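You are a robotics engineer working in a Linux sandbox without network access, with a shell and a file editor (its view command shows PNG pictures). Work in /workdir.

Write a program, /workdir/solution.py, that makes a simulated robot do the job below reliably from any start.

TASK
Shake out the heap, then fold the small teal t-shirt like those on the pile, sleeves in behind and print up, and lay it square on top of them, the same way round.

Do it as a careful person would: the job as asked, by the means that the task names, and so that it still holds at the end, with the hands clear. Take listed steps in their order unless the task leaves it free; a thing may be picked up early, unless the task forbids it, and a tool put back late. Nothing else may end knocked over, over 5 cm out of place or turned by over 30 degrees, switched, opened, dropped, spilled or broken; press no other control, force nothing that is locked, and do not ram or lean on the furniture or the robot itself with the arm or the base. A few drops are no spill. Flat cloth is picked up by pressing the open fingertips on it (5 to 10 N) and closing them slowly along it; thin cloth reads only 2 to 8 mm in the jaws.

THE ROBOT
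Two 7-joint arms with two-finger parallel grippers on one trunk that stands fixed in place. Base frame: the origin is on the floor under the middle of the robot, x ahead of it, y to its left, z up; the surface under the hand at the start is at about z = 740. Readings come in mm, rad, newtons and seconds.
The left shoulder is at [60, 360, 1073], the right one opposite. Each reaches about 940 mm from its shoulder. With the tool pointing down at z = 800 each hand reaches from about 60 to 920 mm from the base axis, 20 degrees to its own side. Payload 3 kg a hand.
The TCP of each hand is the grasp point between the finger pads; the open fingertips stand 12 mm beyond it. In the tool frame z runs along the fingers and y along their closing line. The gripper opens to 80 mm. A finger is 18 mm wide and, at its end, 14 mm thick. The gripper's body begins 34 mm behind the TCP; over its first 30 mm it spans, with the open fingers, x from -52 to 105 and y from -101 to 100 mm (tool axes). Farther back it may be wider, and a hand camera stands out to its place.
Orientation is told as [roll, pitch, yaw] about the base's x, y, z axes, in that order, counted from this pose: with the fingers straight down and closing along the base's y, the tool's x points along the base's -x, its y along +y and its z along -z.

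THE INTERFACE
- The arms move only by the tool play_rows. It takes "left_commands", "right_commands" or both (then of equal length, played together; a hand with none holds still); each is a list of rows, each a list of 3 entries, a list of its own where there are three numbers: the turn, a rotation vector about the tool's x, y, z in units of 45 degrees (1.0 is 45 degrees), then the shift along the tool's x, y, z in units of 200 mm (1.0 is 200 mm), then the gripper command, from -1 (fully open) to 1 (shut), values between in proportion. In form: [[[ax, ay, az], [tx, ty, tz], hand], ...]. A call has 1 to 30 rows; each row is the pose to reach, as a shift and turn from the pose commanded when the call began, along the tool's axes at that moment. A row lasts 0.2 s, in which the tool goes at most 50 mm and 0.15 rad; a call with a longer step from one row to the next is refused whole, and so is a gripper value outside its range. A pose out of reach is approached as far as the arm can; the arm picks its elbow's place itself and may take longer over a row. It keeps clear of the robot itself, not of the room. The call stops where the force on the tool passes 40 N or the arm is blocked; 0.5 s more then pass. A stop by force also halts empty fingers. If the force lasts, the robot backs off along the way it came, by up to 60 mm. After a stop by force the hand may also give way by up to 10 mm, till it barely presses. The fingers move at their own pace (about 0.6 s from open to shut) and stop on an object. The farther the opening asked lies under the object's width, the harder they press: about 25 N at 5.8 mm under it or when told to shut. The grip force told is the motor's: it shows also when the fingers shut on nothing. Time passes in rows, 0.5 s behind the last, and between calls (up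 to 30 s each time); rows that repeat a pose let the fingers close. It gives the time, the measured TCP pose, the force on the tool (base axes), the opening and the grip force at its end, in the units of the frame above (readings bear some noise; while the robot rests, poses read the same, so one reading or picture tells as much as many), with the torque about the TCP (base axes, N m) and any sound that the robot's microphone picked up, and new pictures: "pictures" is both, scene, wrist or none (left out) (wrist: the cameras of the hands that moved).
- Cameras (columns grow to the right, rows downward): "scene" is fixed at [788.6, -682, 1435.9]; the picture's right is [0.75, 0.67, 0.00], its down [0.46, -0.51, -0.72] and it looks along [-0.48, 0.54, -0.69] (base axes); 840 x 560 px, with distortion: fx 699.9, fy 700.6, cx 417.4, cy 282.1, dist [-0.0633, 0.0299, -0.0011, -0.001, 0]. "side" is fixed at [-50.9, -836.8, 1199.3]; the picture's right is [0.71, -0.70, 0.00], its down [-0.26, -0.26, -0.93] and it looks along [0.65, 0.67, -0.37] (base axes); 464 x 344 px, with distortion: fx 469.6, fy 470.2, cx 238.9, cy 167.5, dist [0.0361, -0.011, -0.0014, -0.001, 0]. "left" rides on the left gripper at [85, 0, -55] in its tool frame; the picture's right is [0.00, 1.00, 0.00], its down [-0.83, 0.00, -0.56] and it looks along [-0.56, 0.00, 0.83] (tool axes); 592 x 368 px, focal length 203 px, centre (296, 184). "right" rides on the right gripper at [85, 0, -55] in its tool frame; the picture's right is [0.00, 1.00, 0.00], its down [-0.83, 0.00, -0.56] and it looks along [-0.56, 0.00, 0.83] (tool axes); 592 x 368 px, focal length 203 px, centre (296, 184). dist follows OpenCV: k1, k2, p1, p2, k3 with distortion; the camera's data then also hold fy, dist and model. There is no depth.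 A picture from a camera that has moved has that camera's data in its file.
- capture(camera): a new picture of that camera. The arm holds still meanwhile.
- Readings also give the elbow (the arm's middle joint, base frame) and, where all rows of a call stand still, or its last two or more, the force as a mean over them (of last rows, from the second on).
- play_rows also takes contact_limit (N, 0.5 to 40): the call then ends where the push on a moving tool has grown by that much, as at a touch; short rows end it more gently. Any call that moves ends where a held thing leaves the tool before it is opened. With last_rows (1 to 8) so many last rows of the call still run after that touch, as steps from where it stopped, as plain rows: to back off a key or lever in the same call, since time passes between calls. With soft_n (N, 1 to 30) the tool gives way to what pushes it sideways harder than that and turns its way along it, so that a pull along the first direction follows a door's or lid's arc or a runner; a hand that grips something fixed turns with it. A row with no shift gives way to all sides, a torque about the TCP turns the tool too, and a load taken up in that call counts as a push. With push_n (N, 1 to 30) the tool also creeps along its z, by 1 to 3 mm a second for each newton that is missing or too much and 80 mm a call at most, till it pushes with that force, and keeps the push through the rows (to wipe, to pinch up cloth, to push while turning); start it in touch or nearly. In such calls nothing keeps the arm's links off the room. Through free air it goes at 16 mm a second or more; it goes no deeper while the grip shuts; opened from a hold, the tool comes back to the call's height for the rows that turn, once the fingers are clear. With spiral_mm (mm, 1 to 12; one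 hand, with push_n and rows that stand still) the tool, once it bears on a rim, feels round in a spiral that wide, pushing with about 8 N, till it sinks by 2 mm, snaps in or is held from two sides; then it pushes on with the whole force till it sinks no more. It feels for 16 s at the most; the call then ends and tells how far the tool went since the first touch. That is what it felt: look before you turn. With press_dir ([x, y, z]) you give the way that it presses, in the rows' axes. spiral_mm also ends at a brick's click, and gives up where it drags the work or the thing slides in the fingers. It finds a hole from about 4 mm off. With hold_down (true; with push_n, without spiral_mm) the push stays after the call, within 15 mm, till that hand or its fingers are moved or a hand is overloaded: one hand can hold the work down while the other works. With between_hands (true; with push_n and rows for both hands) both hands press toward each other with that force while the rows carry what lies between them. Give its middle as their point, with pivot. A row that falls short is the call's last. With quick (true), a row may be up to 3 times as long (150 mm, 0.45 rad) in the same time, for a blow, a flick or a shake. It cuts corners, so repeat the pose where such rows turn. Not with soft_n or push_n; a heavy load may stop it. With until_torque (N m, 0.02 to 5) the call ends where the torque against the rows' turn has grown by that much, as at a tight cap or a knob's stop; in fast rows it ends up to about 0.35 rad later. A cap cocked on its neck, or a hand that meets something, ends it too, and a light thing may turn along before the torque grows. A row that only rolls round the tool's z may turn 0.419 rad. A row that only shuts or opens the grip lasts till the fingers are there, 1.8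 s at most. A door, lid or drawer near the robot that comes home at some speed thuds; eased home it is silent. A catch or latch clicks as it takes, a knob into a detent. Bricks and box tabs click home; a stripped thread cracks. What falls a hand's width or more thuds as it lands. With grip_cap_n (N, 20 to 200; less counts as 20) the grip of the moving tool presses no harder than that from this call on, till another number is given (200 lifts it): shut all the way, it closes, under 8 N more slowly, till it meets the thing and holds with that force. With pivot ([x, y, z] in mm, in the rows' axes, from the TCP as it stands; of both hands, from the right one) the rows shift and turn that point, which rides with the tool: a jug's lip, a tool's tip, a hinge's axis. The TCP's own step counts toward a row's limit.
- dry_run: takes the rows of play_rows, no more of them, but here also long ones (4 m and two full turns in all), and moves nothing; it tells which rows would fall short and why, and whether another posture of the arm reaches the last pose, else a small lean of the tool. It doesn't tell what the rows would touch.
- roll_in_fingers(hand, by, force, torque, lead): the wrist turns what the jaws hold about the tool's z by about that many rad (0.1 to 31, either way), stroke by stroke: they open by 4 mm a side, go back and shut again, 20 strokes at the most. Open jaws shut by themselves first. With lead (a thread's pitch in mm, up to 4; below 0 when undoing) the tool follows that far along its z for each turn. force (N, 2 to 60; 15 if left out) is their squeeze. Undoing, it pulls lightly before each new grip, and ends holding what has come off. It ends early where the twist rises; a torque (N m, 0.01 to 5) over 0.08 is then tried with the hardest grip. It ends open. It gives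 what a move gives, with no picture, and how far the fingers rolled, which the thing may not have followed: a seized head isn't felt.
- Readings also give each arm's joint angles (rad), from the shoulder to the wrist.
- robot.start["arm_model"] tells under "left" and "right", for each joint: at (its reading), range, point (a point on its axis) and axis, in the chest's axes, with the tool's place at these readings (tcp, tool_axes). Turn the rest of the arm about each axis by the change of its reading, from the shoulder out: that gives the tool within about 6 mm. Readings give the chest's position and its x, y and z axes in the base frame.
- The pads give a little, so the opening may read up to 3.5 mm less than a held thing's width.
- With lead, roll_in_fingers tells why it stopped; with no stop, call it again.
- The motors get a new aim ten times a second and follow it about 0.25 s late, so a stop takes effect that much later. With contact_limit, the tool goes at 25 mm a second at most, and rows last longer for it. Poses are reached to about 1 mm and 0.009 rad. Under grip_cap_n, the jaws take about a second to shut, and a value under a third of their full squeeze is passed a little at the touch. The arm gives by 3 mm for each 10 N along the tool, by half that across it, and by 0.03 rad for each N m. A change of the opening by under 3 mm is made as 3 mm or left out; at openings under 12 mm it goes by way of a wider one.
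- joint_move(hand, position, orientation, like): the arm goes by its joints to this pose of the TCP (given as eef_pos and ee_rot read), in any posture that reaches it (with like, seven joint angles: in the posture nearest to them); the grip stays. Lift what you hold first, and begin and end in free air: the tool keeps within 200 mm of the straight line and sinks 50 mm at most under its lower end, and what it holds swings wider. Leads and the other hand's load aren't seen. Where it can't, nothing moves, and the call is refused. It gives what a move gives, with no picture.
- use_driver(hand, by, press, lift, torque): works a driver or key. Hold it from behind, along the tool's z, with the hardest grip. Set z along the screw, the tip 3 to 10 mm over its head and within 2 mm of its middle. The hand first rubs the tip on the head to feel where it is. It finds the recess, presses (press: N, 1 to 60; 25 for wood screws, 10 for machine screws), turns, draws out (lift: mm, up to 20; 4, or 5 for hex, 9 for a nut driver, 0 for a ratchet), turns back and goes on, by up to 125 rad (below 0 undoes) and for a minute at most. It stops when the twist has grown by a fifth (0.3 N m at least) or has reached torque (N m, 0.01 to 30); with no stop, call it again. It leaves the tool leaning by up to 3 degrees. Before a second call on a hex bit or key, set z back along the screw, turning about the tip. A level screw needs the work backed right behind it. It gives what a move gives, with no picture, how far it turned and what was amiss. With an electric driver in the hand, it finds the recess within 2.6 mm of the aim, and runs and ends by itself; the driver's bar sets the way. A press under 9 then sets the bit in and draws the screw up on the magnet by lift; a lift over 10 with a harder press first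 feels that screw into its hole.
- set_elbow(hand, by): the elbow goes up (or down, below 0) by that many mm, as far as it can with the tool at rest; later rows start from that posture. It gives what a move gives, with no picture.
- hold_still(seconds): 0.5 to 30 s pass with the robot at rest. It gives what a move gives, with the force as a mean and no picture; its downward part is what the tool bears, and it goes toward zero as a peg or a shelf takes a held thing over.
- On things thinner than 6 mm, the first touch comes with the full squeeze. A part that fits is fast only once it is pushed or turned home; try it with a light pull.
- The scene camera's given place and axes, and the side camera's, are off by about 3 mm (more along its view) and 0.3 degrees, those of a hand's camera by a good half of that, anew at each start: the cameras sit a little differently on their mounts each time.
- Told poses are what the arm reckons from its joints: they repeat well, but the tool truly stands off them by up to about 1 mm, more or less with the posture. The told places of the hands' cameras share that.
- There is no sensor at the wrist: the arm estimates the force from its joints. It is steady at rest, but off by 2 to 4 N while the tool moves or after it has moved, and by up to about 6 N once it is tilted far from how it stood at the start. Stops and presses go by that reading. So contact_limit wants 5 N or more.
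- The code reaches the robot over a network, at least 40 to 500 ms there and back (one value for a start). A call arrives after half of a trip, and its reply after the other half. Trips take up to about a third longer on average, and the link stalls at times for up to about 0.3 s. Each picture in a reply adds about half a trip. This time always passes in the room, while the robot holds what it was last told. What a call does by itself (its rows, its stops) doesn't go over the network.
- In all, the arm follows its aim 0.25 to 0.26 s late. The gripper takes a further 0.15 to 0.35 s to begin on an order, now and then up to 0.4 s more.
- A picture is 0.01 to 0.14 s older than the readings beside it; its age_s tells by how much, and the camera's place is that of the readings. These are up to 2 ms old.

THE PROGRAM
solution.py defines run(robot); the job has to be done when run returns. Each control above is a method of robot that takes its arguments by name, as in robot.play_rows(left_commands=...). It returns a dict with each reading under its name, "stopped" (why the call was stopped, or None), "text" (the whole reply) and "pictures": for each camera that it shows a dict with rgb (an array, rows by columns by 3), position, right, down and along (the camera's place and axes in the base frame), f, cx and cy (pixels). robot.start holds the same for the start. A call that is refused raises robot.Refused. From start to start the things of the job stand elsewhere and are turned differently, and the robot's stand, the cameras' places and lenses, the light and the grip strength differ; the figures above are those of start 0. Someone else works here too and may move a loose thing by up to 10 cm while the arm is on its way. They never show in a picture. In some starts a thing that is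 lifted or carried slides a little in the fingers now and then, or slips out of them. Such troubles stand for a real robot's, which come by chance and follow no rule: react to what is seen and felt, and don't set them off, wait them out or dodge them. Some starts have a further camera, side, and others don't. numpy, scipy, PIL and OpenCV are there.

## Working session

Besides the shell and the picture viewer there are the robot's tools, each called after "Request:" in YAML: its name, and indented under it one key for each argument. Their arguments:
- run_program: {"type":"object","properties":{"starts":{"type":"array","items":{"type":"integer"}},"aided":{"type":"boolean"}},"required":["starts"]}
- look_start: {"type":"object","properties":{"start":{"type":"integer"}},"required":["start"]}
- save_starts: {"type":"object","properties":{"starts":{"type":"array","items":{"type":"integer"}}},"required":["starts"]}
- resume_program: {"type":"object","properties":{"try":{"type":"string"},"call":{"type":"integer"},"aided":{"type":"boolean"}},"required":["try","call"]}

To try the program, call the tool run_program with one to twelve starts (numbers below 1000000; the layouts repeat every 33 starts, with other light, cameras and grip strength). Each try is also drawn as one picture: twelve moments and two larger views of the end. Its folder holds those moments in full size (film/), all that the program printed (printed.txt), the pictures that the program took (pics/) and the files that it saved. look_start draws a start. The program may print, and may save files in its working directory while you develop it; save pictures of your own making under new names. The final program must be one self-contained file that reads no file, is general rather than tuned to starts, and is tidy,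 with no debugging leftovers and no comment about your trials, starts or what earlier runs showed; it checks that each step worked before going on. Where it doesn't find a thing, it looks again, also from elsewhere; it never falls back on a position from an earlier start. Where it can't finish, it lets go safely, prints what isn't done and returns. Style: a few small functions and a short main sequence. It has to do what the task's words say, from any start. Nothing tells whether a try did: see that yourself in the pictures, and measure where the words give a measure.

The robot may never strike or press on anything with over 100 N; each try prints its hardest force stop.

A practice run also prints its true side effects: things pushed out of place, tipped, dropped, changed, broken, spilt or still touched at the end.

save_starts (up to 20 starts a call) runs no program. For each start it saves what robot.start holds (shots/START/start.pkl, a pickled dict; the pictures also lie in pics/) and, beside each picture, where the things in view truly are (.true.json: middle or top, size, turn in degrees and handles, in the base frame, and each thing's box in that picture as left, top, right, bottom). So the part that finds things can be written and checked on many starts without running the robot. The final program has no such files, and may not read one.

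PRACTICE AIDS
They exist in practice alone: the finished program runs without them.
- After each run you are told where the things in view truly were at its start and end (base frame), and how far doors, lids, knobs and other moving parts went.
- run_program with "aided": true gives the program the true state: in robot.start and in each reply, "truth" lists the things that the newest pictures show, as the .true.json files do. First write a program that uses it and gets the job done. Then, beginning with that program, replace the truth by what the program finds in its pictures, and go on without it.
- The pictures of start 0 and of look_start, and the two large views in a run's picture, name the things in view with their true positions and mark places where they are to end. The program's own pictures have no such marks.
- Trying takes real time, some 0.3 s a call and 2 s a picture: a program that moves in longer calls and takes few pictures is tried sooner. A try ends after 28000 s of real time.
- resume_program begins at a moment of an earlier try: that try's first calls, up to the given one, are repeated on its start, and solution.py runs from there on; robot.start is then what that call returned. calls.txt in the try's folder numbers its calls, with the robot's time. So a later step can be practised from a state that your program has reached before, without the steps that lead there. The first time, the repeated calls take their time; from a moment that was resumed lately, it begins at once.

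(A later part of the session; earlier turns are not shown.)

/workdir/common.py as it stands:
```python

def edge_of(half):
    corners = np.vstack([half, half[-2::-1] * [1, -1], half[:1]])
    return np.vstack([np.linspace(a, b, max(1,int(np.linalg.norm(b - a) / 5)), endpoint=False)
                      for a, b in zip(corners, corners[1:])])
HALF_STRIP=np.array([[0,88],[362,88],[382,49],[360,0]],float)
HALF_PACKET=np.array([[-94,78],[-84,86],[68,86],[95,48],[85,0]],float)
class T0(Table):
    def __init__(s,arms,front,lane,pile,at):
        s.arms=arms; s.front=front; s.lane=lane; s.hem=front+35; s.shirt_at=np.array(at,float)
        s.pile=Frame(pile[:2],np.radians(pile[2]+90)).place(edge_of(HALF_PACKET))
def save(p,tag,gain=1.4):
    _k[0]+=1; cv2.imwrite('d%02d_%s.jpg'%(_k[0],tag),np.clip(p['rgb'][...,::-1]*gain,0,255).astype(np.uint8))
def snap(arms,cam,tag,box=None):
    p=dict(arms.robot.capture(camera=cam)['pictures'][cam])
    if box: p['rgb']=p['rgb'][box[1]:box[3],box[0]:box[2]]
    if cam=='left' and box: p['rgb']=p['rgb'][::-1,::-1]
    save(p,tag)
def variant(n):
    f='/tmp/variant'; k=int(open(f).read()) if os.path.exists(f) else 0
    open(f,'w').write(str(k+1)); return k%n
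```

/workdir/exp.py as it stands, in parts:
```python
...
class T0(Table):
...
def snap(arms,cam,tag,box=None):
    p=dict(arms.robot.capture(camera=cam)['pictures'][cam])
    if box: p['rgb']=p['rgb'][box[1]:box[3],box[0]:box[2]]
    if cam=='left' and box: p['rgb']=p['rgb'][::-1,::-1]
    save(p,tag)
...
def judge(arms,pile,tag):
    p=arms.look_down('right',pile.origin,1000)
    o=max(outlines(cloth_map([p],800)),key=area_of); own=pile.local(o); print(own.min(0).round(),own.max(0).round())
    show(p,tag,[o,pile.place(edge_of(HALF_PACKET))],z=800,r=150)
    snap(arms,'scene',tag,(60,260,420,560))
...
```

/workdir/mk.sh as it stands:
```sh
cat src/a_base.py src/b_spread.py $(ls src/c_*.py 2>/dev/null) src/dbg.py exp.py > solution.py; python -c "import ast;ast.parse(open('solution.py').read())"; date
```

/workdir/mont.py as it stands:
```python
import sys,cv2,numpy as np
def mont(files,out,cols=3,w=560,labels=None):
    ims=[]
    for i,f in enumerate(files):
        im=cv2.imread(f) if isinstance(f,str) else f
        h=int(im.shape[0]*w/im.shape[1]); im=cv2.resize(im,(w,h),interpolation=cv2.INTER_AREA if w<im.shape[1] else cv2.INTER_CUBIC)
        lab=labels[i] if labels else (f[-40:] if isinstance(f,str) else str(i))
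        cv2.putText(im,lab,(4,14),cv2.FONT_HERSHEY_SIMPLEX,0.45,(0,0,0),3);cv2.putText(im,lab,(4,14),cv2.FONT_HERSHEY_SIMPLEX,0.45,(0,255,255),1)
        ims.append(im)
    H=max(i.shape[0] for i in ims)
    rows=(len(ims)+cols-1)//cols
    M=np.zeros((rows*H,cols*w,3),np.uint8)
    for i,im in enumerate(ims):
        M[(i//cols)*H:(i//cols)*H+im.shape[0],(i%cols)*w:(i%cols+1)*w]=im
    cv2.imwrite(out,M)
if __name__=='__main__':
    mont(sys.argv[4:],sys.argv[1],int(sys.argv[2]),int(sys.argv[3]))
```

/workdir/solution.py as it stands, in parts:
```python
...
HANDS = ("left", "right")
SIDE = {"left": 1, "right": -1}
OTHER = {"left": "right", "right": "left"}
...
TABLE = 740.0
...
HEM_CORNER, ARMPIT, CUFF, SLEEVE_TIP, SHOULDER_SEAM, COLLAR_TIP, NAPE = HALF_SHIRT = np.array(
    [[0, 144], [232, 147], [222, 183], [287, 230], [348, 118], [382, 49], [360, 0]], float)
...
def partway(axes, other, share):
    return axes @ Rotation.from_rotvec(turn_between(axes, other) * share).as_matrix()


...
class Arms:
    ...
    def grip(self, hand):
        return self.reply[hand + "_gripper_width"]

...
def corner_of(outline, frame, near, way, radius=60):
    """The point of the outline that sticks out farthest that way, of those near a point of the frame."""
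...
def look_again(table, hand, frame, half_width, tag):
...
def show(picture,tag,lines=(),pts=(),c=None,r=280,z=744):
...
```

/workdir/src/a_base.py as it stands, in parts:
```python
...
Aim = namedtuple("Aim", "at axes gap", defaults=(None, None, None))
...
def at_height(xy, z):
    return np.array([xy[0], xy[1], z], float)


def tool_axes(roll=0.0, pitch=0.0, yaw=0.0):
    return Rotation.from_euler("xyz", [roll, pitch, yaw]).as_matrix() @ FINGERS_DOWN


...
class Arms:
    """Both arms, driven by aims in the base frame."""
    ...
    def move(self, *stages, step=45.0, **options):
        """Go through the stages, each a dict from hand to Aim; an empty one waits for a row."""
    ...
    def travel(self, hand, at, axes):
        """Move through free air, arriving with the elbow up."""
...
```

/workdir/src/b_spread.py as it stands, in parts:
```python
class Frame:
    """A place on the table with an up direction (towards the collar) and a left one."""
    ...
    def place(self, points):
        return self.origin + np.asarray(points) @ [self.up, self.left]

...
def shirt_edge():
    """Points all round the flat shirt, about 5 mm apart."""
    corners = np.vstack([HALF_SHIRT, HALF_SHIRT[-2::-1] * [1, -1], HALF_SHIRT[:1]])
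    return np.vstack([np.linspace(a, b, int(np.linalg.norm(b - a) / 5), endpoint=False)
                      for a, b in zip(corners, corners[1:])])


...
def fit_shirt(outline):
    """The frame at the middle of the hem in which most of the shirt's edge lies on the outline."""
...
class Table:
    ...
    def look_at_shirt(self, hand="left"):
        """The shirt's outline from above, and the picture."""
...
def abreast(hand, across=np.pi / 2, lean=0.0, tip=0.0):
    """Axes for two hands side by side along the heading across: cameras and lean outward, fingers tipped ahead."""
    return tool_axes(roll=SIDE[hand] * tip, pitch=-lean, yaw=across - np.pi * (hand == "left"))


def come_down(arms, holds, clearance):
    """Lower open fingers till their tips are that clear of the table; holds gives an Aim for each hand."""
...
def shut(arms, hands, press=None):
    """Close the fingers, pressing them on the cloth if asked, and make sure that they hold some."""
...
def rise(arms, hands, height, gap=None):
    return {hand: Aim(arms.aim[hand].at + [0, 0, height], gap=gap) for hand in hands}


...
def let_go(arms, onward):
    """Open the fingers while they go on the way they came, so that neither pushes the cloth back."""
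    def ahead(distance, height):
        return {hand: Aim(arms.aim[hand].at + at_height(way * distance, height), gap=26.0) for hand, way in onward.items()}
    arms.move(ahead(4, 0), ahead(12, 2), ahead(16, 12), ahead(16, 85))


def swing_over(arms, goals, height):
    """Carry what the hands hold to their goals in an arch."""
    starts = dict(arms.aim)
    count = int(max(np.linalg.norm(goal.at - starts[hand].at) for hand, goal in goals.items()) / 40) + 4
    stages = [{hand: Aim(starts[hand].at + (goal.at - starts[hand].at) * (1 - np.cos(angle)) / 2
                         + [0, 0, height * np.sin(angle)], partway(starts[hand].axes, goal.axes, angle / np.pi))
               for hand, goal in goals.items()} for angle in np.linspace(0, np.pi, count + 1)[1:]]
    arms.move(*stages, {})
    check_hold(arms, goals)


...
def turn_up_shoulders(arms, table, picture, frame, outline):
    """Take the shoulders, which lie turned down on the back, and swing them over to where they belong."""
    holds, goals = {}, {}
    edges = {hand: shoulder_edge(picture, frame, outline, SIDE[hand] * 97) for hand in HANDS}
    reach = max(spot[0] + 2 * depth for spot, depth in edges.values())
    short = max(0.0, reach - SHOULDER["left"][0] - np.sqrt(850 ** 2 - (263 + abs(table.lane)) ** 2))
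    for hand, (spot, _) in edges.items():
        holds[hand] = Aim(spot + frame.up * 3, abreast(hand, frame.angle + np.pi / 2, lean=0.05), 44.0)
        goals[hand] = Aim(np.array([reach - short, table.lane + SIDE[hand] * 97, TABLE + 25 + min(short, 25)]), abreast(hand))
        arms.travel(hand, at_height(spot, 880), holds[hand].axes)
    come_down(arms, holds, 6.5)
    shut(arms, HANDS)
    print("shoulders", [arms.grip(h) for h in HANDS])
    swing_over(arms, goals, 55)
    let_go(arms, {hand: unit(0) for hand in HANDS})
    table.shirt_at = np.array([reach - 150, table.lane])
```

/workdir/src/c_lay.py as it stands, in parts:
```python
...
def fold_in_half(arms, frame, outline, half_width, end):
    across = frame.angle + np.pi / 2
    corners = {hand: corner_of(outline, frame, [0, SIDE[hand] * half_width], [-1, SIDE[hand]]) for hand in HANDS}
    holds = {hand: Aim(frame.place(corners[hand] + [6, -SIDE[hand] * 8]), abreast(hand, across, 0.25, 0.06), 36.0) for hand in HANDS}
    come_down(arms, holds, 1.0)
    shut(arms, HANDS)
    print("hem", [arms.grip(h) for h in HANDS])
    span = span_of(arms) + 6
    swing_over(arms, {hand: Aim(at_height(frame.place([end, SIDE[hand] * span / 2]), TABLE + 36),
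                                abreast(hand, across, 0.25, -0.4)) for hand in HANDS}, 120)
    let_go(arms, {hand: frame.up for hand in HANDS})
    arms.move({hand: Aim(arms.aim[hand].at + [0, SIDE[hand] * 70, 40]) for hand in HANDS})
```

Request:
resume_program:
  try: "030_start2"
  call: 60
  aided: true

```text
start 2: the program ran to its end; ended at 186 s after 23 calls; force stops 0; side effects: none; picture: runs/034_start2/film.png
truly, at the start (base frame, mm): small teal t-shirt middle [627.0, -49.0, 774.0], its own corners (two of the hem, then the upper outer ends) [[723.0, -16.0, 743.0], [631.0, -14.0, 741.0], [557.0, 23.0, 744.0], [661.0, -145.0, 741.0]], the middle of its top edge [532.0, -90.0, 751.0], 23% lying open; folded teal t-shirt middle [575.0, -331.0, 774.0], turned -109.0 degrees; folded teal t-shirt middle [579.0, -328.0, 754.0], turned -111.0 degrees; shirt board middle [581.0, -329.0, 742.0], turned -110.0 degrees
truly, at the end (base frame, mm): small teal t-shirt middle [575.0, -331.0, 801.0], its own corners (two of the hem, then the upper outer ends) [[682.0, -333.0, 794.0], [651.0, -399.0, 816.0], [603.0, -294.0, 795.0], [571.0, -381.0, 807.0]], the middle of its top edge [657.0, -373.0, 815.0], 25% lying open; folded teal t-shirt middle [575.0, -331.0, 774.0], turned -109.0 degrees; folded teal t-shirt middle [579.0, -328.0, 754.0], turned -111.0 degrees; shirt board middle [581.0, -329.0, 742.0], turned -110.0 degrees; flowered tea towel middle [904.0, -441.0, 760.0], its own corners [[1024.0, -444.0, 741.0], [942.0, -388.0, 741.0], [788.0, -488.0, 741.0], [873.0, -387.0, 769.0]], 17% lying open
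{'w': 60, 'inside': 20, 'end': -52, 'tilt2': 0.5, 'L': 160}
grip 8.1 [599.   61.3 759.7]
  [5] t=158 [647.0, 64.0, 752.0] top 776.0 open 0.26 [[758, 30, 742], [751, 97, 742], [658, 27, 762], [649, 113, 751]]
  [7] t=161 [704.0, 61.0, 904.0] top 985.0 open 0.1 [[721, 26, 798], [700, 87, 800], [719, 23, 897], [701, 108, 894]]
  [10] t=170 [685.0, -369.0, 894.0] top 980.0 open 0.11 [[679, -339, 786], [674, -389, 791], [689, -327, 885], [671, -411, 885]]
  [12] t=172 [610.0, -343.0, 844.0] top 916.0 open 0.16 [[690, -340, 783], [663, -407, 792], [619, -302, 823], [596, -387, 833]]
  [14] t=174 [579.0, -332.0, 802.0] top 846.0 open 0.21 [[681, -334, 794], [651, -399, 817], [603, -295, 795], [571, -380, 807]]
6.7
  [16] t=176 [577.0, -331.0, 803.0] top 843.0 open 0.23 [[682, -333, 794], [652, -400, 815], [603, -295, 795], [572, -381, 808]]
  [18] t=177 [575.0, -331.0, 801.0] top 833.0 open 0.25 [[682, -333, 794], [651, -399, 816], [603, -294, 795], [571, -381, 807]]
[-88. -85.] [105.  83.]
```

Request:
resume_program:
  try: "030_start2"
  call: 60
  aided: true

```text
start 2: the program ran to its end; ended at 186 s after 23 calls; force stops 0; side effects: none; picture: runs/035_start2/film.png
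truly, at the start (base frame, mm): small teal t-shirt middle [627.0, -49.0, 774.0], its own corners (two of the hem, then the upper outer ends) [[723.0, -16.0, 743.0], [631.0, -14.0, 741.0], [557.0, 23.0, 744.0], [661.0, -145.0, 741.0]], the middle of its top edge [532.0, -90.0, 751.0], 23% lying open; folded teal t-shirt middle [575.0, -331.0, 774.0], turned -109.0 degrees; folded teal t-shirt middle [579.0, -328.0, 754.0], turned -111.0 degrees; shirt board middle [581.0, -329.0, 742.0], turned -110.0 degrees
truly, at the end (base frame, mm): small teal t-shirt middle [575.0, -329.0, 803.0], its own corners (two of the hem, then the upper outer ends) [[701.0, -288.0, 774.0], [638.0, -374.0, 796.0], [604.0, -288.0, 806.0], [560.0, -387.0, 810.0]], the middle of its top edge [653.0, -377.0, 789.0], 25% lying open; folded teal t-shirt middle [575.0, -331.0, 774.0], turned -109.0 degrees; folded teal t-shirt middle [579.0, -328.0, 754.0], turned -111.0 degrees; shirt board middle [581.0, -329.0, 742.0], turned -110.0 degrees; flowered tea towel middle [904.0, -441.0, 760.0], its own corners [[1024.0, -444.0, 741.0], [942.0, -388.0, 741.0], [788.0, -488.0, 741.0], [873.0, -387.0, 769.0]], 17% lying open
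{'w': 52, 'inside': 14, 'end': -62, 'tilt2': 0.5, 'L': 168}
grip 4.1 [593.4  61.5 759.6]
  [5] t=158 [647.0, 64.0, 752.0] top 775.0 open 0.26 [[758, 29, 742], [752, 97, 742], [659, 27, 763], [648, 114, 751]]
  [7] t=160 [696.0, 65.0, 902.0] top 989.0 open 0.1 [[689, 29, 792], [714, 84, 799], [688, 23, 893], [696, 118, 899]]
  [10] t=170 [683.0, -370.0, 893.0] top 984.0 open 0.11 [[697, -330, 775], [660, -370, 791], [710, -343, 882], [681, -417, 890]]
  [12] t=172 [604.0, -340.0, 842.0] top 923.0 open 0.17 [[705, -291, 764], [641, -373, 796], [632, -306, 833], [586, -394, 836]]
  [14] t=174 [574.0, -330.0, 802.0] top 839.0 open 0.24 [[700, -289, 775], [637, -374, 797], [603, -289, 808], [560, -387, 809]]
3.7
  [18] t=177 [575.0, -329.0, 803.0] top 835.0 open 0.25 [[701, -288, 774], [638, -374, 796], [604, -288, 806], [560, -387, 810]]
[-88. -86.] [103.  87.]
```

Request:
resume_program:
  try: "030_start2"
  call: 60
  aided: true

```text
start 2: the program ran to its end; ended at 186 s after 23 calls; force stops 0; side effects: none; picture: runs/036_start2/film.png
truly, at the start (base frame, mm): small teal t-shirt middle [627.0, -49.0, 774.0], its own corners (two of the hem, then the upper outer ends) [[723.0, -16.0, 743.0], [631.0, -14.0, 741.0], [557.0, 23.0, 744.0], [661.0, -145.0, 741.0]], the middle of its top edge [532.0, -90.0, 751.0], 23% lying open; folded teal t-shirt middle [575.0, -331.0, 774.0], turned -109.0 degrees; folded teal t-shirt middle [579.0, -328.0, 754.0], turned -111.0 degrees; shirt board middle [581.0, -329.0, 742.0], turned -110.0 degrees
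truly, at the end (base frame, mm): small teal t-shirt middle [574.0, -329.0, 801.0], its own corners (two of the hem, then the upper outer ends) [[685.0, -317.0, 800.0], [658.0, -390.0, 805.0], [599.0, -290.0, 794.0], [577.0, -381.0, 806.0]], the middle of its top edge [659.0, -367.0, 811.0], 24% lying open; folded teal t-shirt middle [575.0, -331.0, 774.0], turned -109.0 degrees; folded teal t-shirt middle [579.0, -328.0, 754.0], turned -111.0 degrees; shirt board middle [581.0, -329.0, 742.0], turned -110.0 degrees; flowered tea towel middle [904.0, -441.0, 760.0], its own corners [[1024.0, -444.0, 741.0], [942.0, -388.0, 741.0], [788.0, -488.0, 741.0], [873.0, -387.0, 769.0]], 17% lying open
{'w': 64, 'inside': 26, 'end': -45, 'tilt2': 0.5, 'L': 152}
grip 8.5 [605.1  61.7 759.8]
  [5] t=159 [647.0, 65.0, 752.0] top 778.0 open 0.25 [[757, 31, 742], [751, 97, 741], [656, 28, 761], [648, 114, 750]]
  [7] t=161 [704.0, 62.0, 903.0] top 980.0 open 0.11 [[722, 25, 801], [711, 85, 798], [713, 23, 896], [704, 111, 892]]
  [12] t=173 [611.0, -343.0, 846.0] top 918.0 open 0.15 [[692, -323, 780], [666, -402, 791], [619, -300, 829], [601, -389, 831]]
  [14] t=175 [580.0, -331.0, 803.0] top 848.0 open 0.2 [[685, -318, 801], [657, -389, 807], [599, -290, 794], [579, -380, 806]]
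7.0
  [16] t=177 [578.0, -331.0, 804.0] top 849.0 open 0.22 [[685, -317, 800], [658, -390, 805], [599, -290, 794], [579, -381, 807]]
  [18] t=178 [574.0, -329.0, 801.0] top 834.0 open 0.24 [[685, -317, 800], [658, -390, 805], [599, -290, 794], [577, -381, 806]]
[-88. -89.] [102.  80.]
```

```bash
cd /workdir; python mont.py tmp/a.png 7 280 $(ls runs/03[456]_*/d0[2-8]*.jpg)
```

```text
(no output)
```

View /workdir/tmp/a.png

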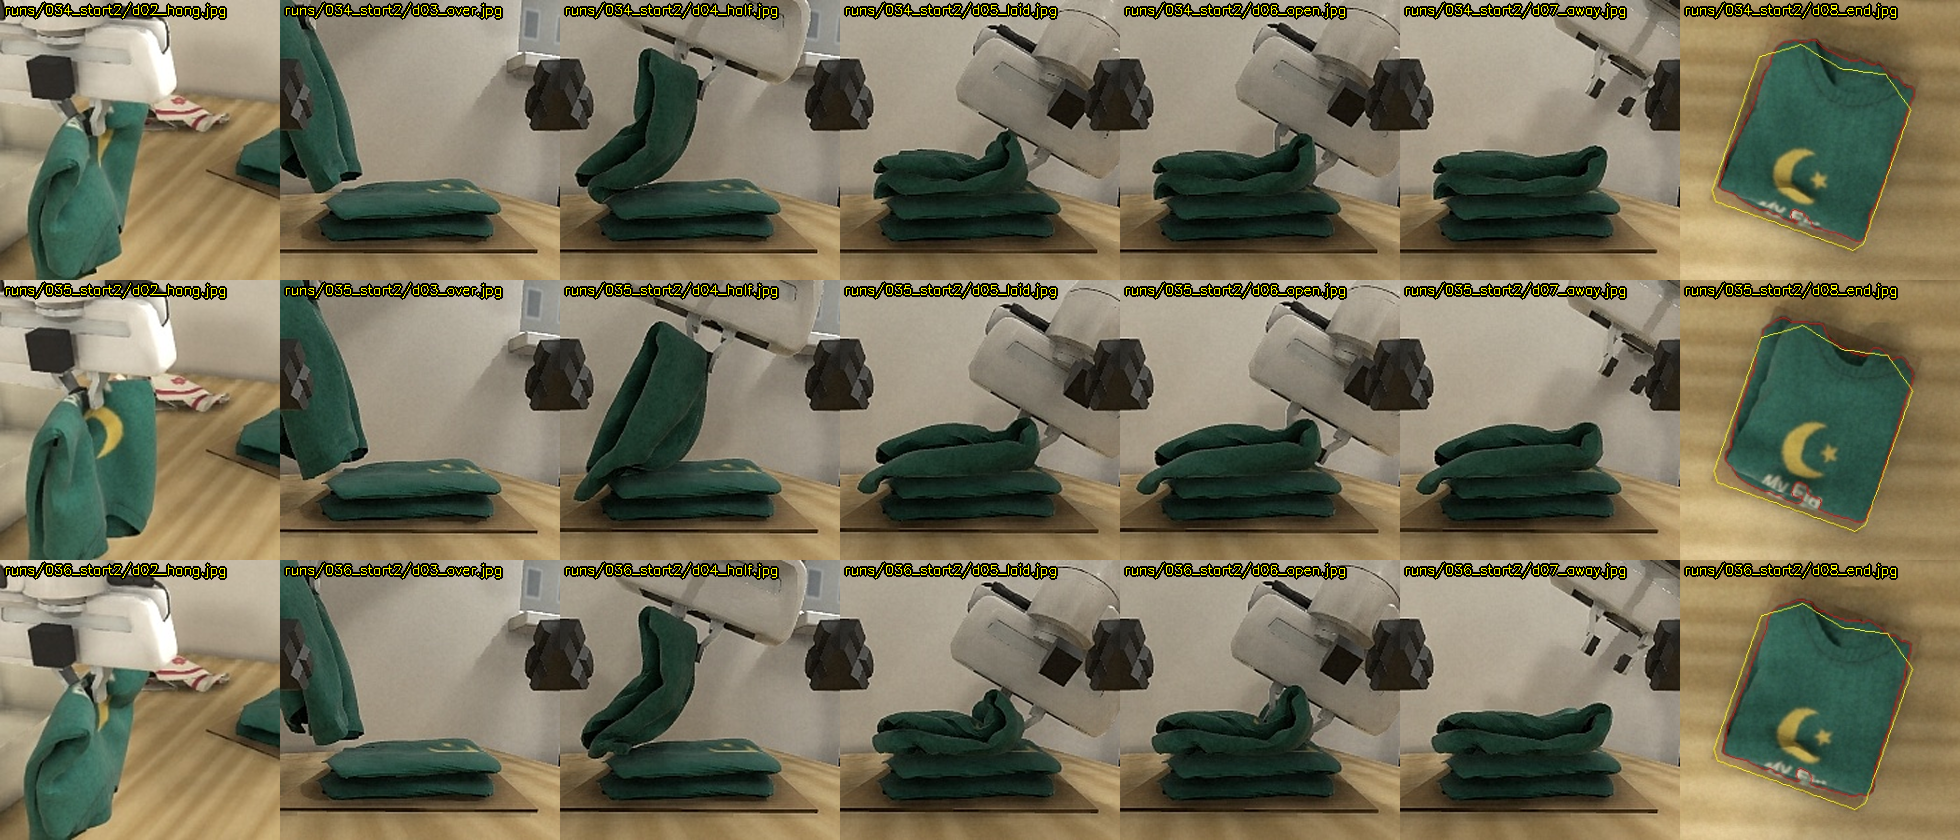

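```bash
cd /workdir; tail -3 runs/036_start2/calls.txt; cat > exp3.py <<'E'
@guarded
def run(robot):
    arms=Arms(robot); h='right'
    pile=Frame([576,-330],np.radians(-19.5))
    ax=tool_axes(yaw=pile.angle)
    arms.travel(h,at_height(pile.origin,880),ax)
    for p in ([-72,40],[-72,-40],[-25,-40],[-25,40],[22,40],[22,-40],[64,-38],[64,38]):
        s=pile.place(p)
        arms.move({h:Aim(at_height(s,852),ax,40.0)},{h:Aim(at_height(s,826))})
        arms.move({h:Aim(at_height(s,790))},contact_limit=10); print(arms.aim[h].at,arms.reply['right_contact_force'])
        arms.move({h:Aim(at_height(s,852))})
    arms.move(rise(arms,[h],80))
    arms.travel('left',at_height(pile.place([-10,230]),850),abreast('left',pile.angle+np.pi/2,lean=0.75))
    snap(arms,'left','side',(190,130,400,340))
    arms.travel('left',np.array([520,560,1050.]),tool_axes())
    judge(arms,pile,'after')
E
cat common.py exp2.py exp3.py > exp.py; sh mk.sh
```

```text
81 186.0 s play_rows
82 186.2 s capture
83 186.4 s capture
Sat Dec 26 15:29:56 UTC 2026
```

Request:
resume_program:
  try: "036_start2"
  call: 82
  aided: true

```text
start 2: the program ran to its end; ended at 231 s after 33 calls; force stops 0; side effects: none; picture: runs/037_start2/film.png
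truly, at the start (base frame, mm): small teal t-shirt middle [627.0, -49.0, 774.0], its own corners (two of the hem, then the upper outer ends) [[723.0, -16.0, 743.0], [631.0, -14.0, 741.0], [557.0, 23.0, 744.0], [661.0, -145.0, 741.0]], the middle of its top edge [532.0, -90.0, 751.0], 23% lying open; folded teal t-shirt middle [575.0, -331.0, 774.0], turned -109.0 degrees; folded teal t-shirt middle [579.0, -328.0, 754.0], turned -111.0 degrees; shirt board middle [581.0, -329.0, 742.0], turned -110.0 degrees
truly, at the end (base frame, mm): small teal t-shirt middle [573.0, -328.0, 796.0], its own corners (two of the hem, then the upper outer ends) [[687.0, -314.0, 790.0], [659.0, -390.0, 795.0], [599.0, -288.0, 794.0], [576.0, -385.0, 803.0]], the middle of its top edge [660.0, -365.0, 796.0], 26% lying open; folded teal t-shirt middle [576.0, -331.0, 774.0], turned -109.0 degrees; folded teal t-shirt middle [579.0, -328.0, 754.0], turned -111.0 degrees; shirt board middle [582.0, -329.0, 742.0], turned -110.0 degrees; flowered tea towel middle [904.0, -441.0, 760.0], its own corners [[1024.0, -444.0, 741.0], [942.0, -388.0, 741.0], [788.0, -488.0, 741.0], [873.0, -387.0, 769.0]], 17% lying open
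[ 522.1 -267.8  806.2] [0.0, 0.9, 2.1]
[ 494.  -343.8  805.7] [1.2, -1.5, 1.1]
[ 539.9 -359.9  806.7] [0.1, -1.1, 2.5]
[ 565.9 -282.7  807.3] [1.4, 0.0, 3.2]
[ 609.9 -300.1  807.4] [1.3, -2.5, 3.1]
[ 583.  -375.2  807.7] [-0.3, -1.5, 2.6]
[ 623.6 -388.   805.4] [1.7, -0.6, 2.0]
[ 649.3 -315.   807.2] [-0.2, -0.2, 1.2]
  [28] t=225 [573.0, -328.0, 796.0] top 815.0 open 0.26 [[687, -314, 790], [659, -390, 795], [599, -288, 794], [576, -385, 803]]
[-89. -87.] [99. 83.]
```

```bash
cd /workdir; python mont.py tmp/a.png 3 500 $(ls runs/037_*/d*.jpg)
```

```text
(no output)
```

View /workdir/tmp/a.png

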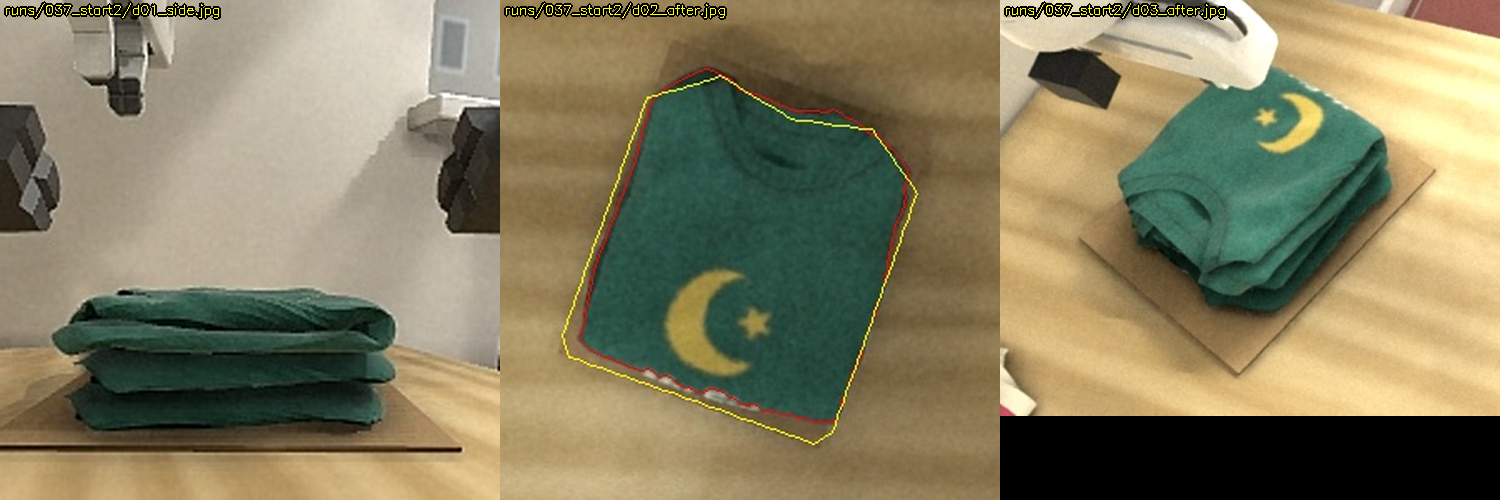

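```bash
cd /workdir
tail -22 runs/015_start2/solution.py
python - <<'E'
s=open('/workdir/src/b_spread.py').read()
s=s.replace('''def swing_over(arms, goals, height):
    """Carry what the hands hold to their goals in an arch."""
    starts = dict(arms.aim)
    count = int(max(np.linalg.norm(goal.at - starts[hand].at) for hand, goal in goals.items()) / 40) + 4
    stages = [{hand: Aim(starts[hand].at + (goal.at - starts[hand].at) * (1 - np.cos(angle)) / 2
                         + [0, 0, height * np.sin(angle)], partway(starts[hand].axes, goal.axes, angle / np.pi))
''','''def swing_over(arms, goals, arch):
    """Carry what the hands hold to their goals in an arch whose height is that share of its length."""
    starts = dict(arms.aim)
    ways = {hand: goal.at - starts[hand].at for hand, goal in goals.items()}
    count = int(max(map(np.linalg.norm, ways.values())) / 40) + 4
    stages = [{hand: Aim(starts[hand].at + ways[hand] * (1 - np.cos(angle)) / 2
                         + [0, 0, arch * np.linalg.norm(ways[hand]) * np.sin(angle)],
                         partway(starts[hand].axes, goal.axes, angle / np.pi))
''').replace("swing_over(arms, goals, 55)","swing_over(arms, goals, 0.29)")
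open('/workdir/src/b_spread.py','w').write(s)
s=open('/workdir/src/c_lay.py').read()
s=s.replace("for hand in HANDS}, 120)","for hand in HANDS}, 0.32)")
open('/workdir/src/c_lay.py','w').write(s)
E
cat > exp3.py <<'E'
def fold_side(arms,table,hand,frame,outline,ends):
    side=SIDE[hand]; m=np.array([1,side])
    tip=corner_of(outline,frame,SLEEVE_TIP*m,[0.25,0.97]*m,80); corner=corner_of(outline,frame,HEM_CORNER*m,[-0.4,0.9]*m,80)
    starts={hand:tip-[3,14]*m, OTHER[hand]:corner+[14,-8]*m}
    holds={h:Aim(frame.place(s),tool_axes(roll=-side*0.06,yaw=frame.angle),34.0) for h,s in starts.items()}
    for h in (hand,OTHER[hand]): arms.travel(h,at_height(holds[h].at,850),holds[h].axes)
    come_down(arms,holds,0.5); shut(arms,HANDS); print('side',tip.round(),corner.round(),[arms.grip(h) for h in starts])
    snap(arms,'scene','held')
    goals={h:Aim(at_height(frame.place([starts[h][0],v*side]),TABLE+z),tool_axes(roll=side*0.3,yaw=frame.angle)) for h,v,z in zip(starts,ends,(32,24))}
    swing_over(arms,goals,0.38)
    snap(arms,'scene','over')
    let_go(arms,{h:-side*frame.left for h in HANDS})
    return look_again(table,hand,frame,88,'side')
@guarded
def run(robot):
    arms=Arms(robot); table=T0(arms,326,92,(575,-331,-109),(560,92))
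    outline,picture=table.look_at_shirt(); frame,d=fit_shirt(outline); show(picture,'flat',[outline,frame.place(shirt_edge())])
    for hand in HANDS: frame,outline=fold_side(arms,table,hand,frame,outline,(-18,48))
E
cat common.py exp3.py > exp.py; sh mk.sh
```

```text
    st=arcs({h:([*p,z],[*q,zq])},H,8 if H>40 else 5); turned(st,h,R,R1)
    go(A,*st,{},{h:(None,None,26)},{h:([*q,840],)})
SH={'left':np.array([60,360,1073.]),'right':np.array([60,-360,1073.])}
def jm(A,h,p,R):
    d=np.array(p)-SH[h]; az=np.arctan2(d[1],d[0]); sg=-1 if h=='left' else 1; r=np.hypot(d[0],d[1])
    like=[sg*az,(r-480)/330,0,2.3-(r-480)/330,0,1.0,sg*(az-rpy(R)[2])]
    A.last=A.r.joint_move(hand=h,position=[float(x) for x in p],orientation=rpy(R).tolist(),like=[float(x) for x in like]); A.sync(h)
def look(A,c,h='left',H=1080):
    o=other(h)
    if np.linalg.norm(A.p[o]-PARK[o][0])>20: jm(A,o,*PARK[o])
    jm(A,h,[c[0]+15,c[1],H],rot(0,0.35,0))
    r=A.r.capture(camera=h)
    A.rep('look'); print(A.last[h+'_joint angles']); show_truth(r); s=shirt(r)
    return np.array(s['own_corners'],float),np.array(s['neck'],float)
def run(robot):
    A=Arms(robot)
    jm(A,'right',*PARK['right']); jm(A,'left',[500,300,1000],rot())
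    fold2(A,'left',(632,266),(665,68+174-216+10),rot(-0.06,0,-0.2),90,R1=rot(0.3),zq=774)
    look(A,[520,68])
    jm(A,'left',*PARK['left'])
    fold2(A,'right',(417,-66),(391,68-37),rot(0.06,0,0.),35,zq=764,R1=rot(-0.3))
    look(A,[520,68],'right')
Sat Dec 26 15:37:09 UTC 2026
```

Request:
resume_program:
  try: "021_start2"
  call: 38
  aided: true

```text
start 2: the program ran to its end; ended at 116 s after 23 calls; force stops 0; side effects: none; picture: runs/038_start2/film.png
truly, at the start (base frame, mm): small teal t-shirt middle [627.0, -49.0, 774.0], its own corners (two of the hem, then the upper outer ends) [[723.0, -16.0, 743.0], [631.0, -14.0, 741.0], [557.0, 23.0, 744.0], [661.0, -145.0, 741.0]], the middle of its top edge [532.0, -90.0, 751.0], 23% lying open; folded teal t-shirt middle [575.0, -331.0, 774.0], turned -109.0 degrees; folded teal t-shirt middle [579.0, -328.0, 754.0], turned -111.0 degrees; shirt board middle [581.0, -329.0, 742.0], turned -110.0 degrees
truly, at the end (base frame, mm): small teal t-shirt middle [563.0, 95.0, 748.0], its own corners (two of the hem, then the upper outer ends) [[373.0, 59.0, 757.0], [372.0, 120.0, 755.0], [659.0, 53.0, 759.0], [649.0, 129.0, 761.0]], the middle of its top edge [728.0, 105.0, 742.0], 50% lying open; gift tray middle [972.0, 215.0, 755.0], turned -90.0 degrees; wooden greeting tag middle [874.0, 465.0, 769.0], turned -90.0 degrees; cream basket middle [982.0, -95.0, 785.0], turned -90.0 degrees; folded teal t-shirt middle [575.0, -331.0, 774.0], turned -109.0 degrees; folded teal t-shirt middle [579.0, -328.0, 754.0], turned -111.0 degrees; shirt board middle [581.0, -329.0, 742.0], turned -110.0 degrees
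  [3] t=80 [570.0, 98.0, 744.0] top 765.0 open 0.95 [[378, -52, 742], [371, 232, 748], [657, 318, 752], [665, -106, 750]]
side [289. 230.] [  7. 144.] [2.6, 2.2]
  [8] t=89 [567.0, 106.0, 744.0] top 765.0 open 0.94 [[372, -40, 742], [375, 226, 754], [662, 314, 753], [658, -104, 750]]
  [10] t=92 [567.0, 79.0, 746.0] top 779.0 open 0.73 [[372, -40, 742], [377, 138, 764], [669, 80, 771], [658, -104, 750]]
   edge [91, 91, 89, 85, 85]
side [ 289. -223.] [   3. -133.] [2.6, 2.6]
  [20] t=110 [565.0, 70.0, 746.0] top 767.0 open 0.71 [[375, -33, 750], [372, 119, 755], [659, 51, 763], [660, -106, 748]]
  [22] t=113 [564.0, 94.0, 748.0] top 772.0 open 0.51 [[372, 42, 759], [372, 120, 755], [659, 57, 760], [654, 118, 766]]
  [23] left hand out of reach, approached as far as the arm can row 4 (row 4: the arm would meet the other arm; short by 3.0 mm and 0.0 rad)
FAIL Setback('a hand did not get where it should') ['fold_side', 'let_go', 'move'] call 23
```

```bash
cd /workdir; python mont.py tmp/a.png 4 480 $(ls runs/038_*/d*.jpg)
```

```text
(no output)
```

View /workdir/tmp/a.png

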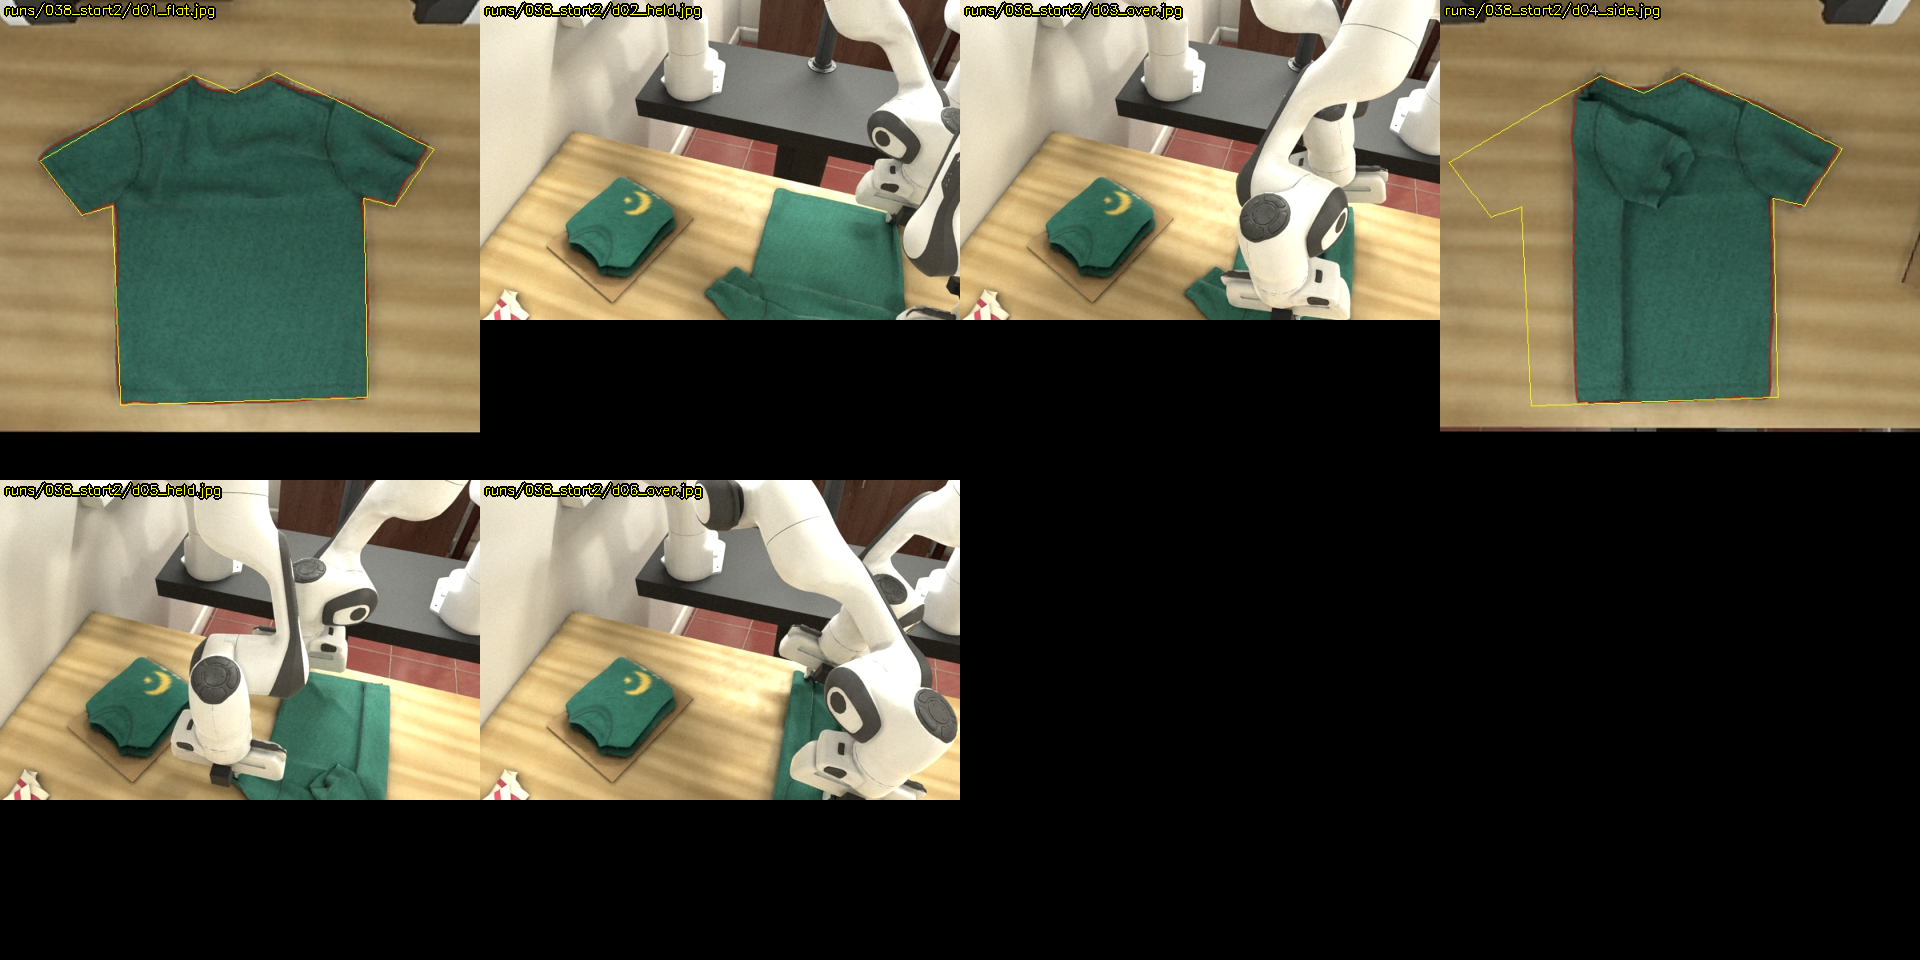

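```bash
cd /workdir; for d in runs/019_* runs/021_* runs/022_*; do echo $d $(grep -E "^ends|^span|left the tool|^shoulders|^edge" $d/printed.txt | cut -c1-60 | tr '\n' '|'); done; python mont.py tmp/a.png 6 300 $(ls runs/022_*/d01_heap.jpg) $(ls runs/022_*/d02*.jpg)
```

```text
runs/019_start0
runs/019_start14
runs/019_start16
runs/019_start18
runs/019_start2 shoulders [4.1, 2.2]|
runs/019_start6
runs/021_start0 [19] STOP stopped in row 4 (left hand): the held thing lef|
runs/021_start14
runs/021_start16
runs/021_start18 edge 216 115 2.4|edge 229 130 2.2|
runs/021_start2 edge 266 96 6.3|edge 269 78 5.7|shoulders [2.2, 2.2]|
runs/021_start6 edge 269 59 8.4|edge 267 75 8.8|shoulders [3.5, 2.3]|
runs/022_start0 ends [5.2, 3.4]| [19] STOP stopped in row 4 (left hand): the held thing lef|
runs/022_start14 ends [5.2, 5.2]| [21] STOP stopped in row 4 (right hand): the held thing le|
runs/022_start16 ends [5.8, 4.5]|span 391 [3.5, 4.3]|edge 224 130 0.019|edge 116 117 0.0|shoulders [5.8, 2.2]|
runs/022_start18 ends [4.8, 3.2]|span 433 [3.2, 3.2]|edge 266 99 0.06|edge 270 84 0.088|shoulders [2.0, 2.0]|
runs/022_start2 ends [5.5, 4.4]| [21] STOP stopped in row 4 (left hand): the held thing lef|
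runs/022_start21 ends [3.5, 3.4]|span 428 [3.4, 3.4]|edge 252 99 0.089|edge 261 82 0.071|
```

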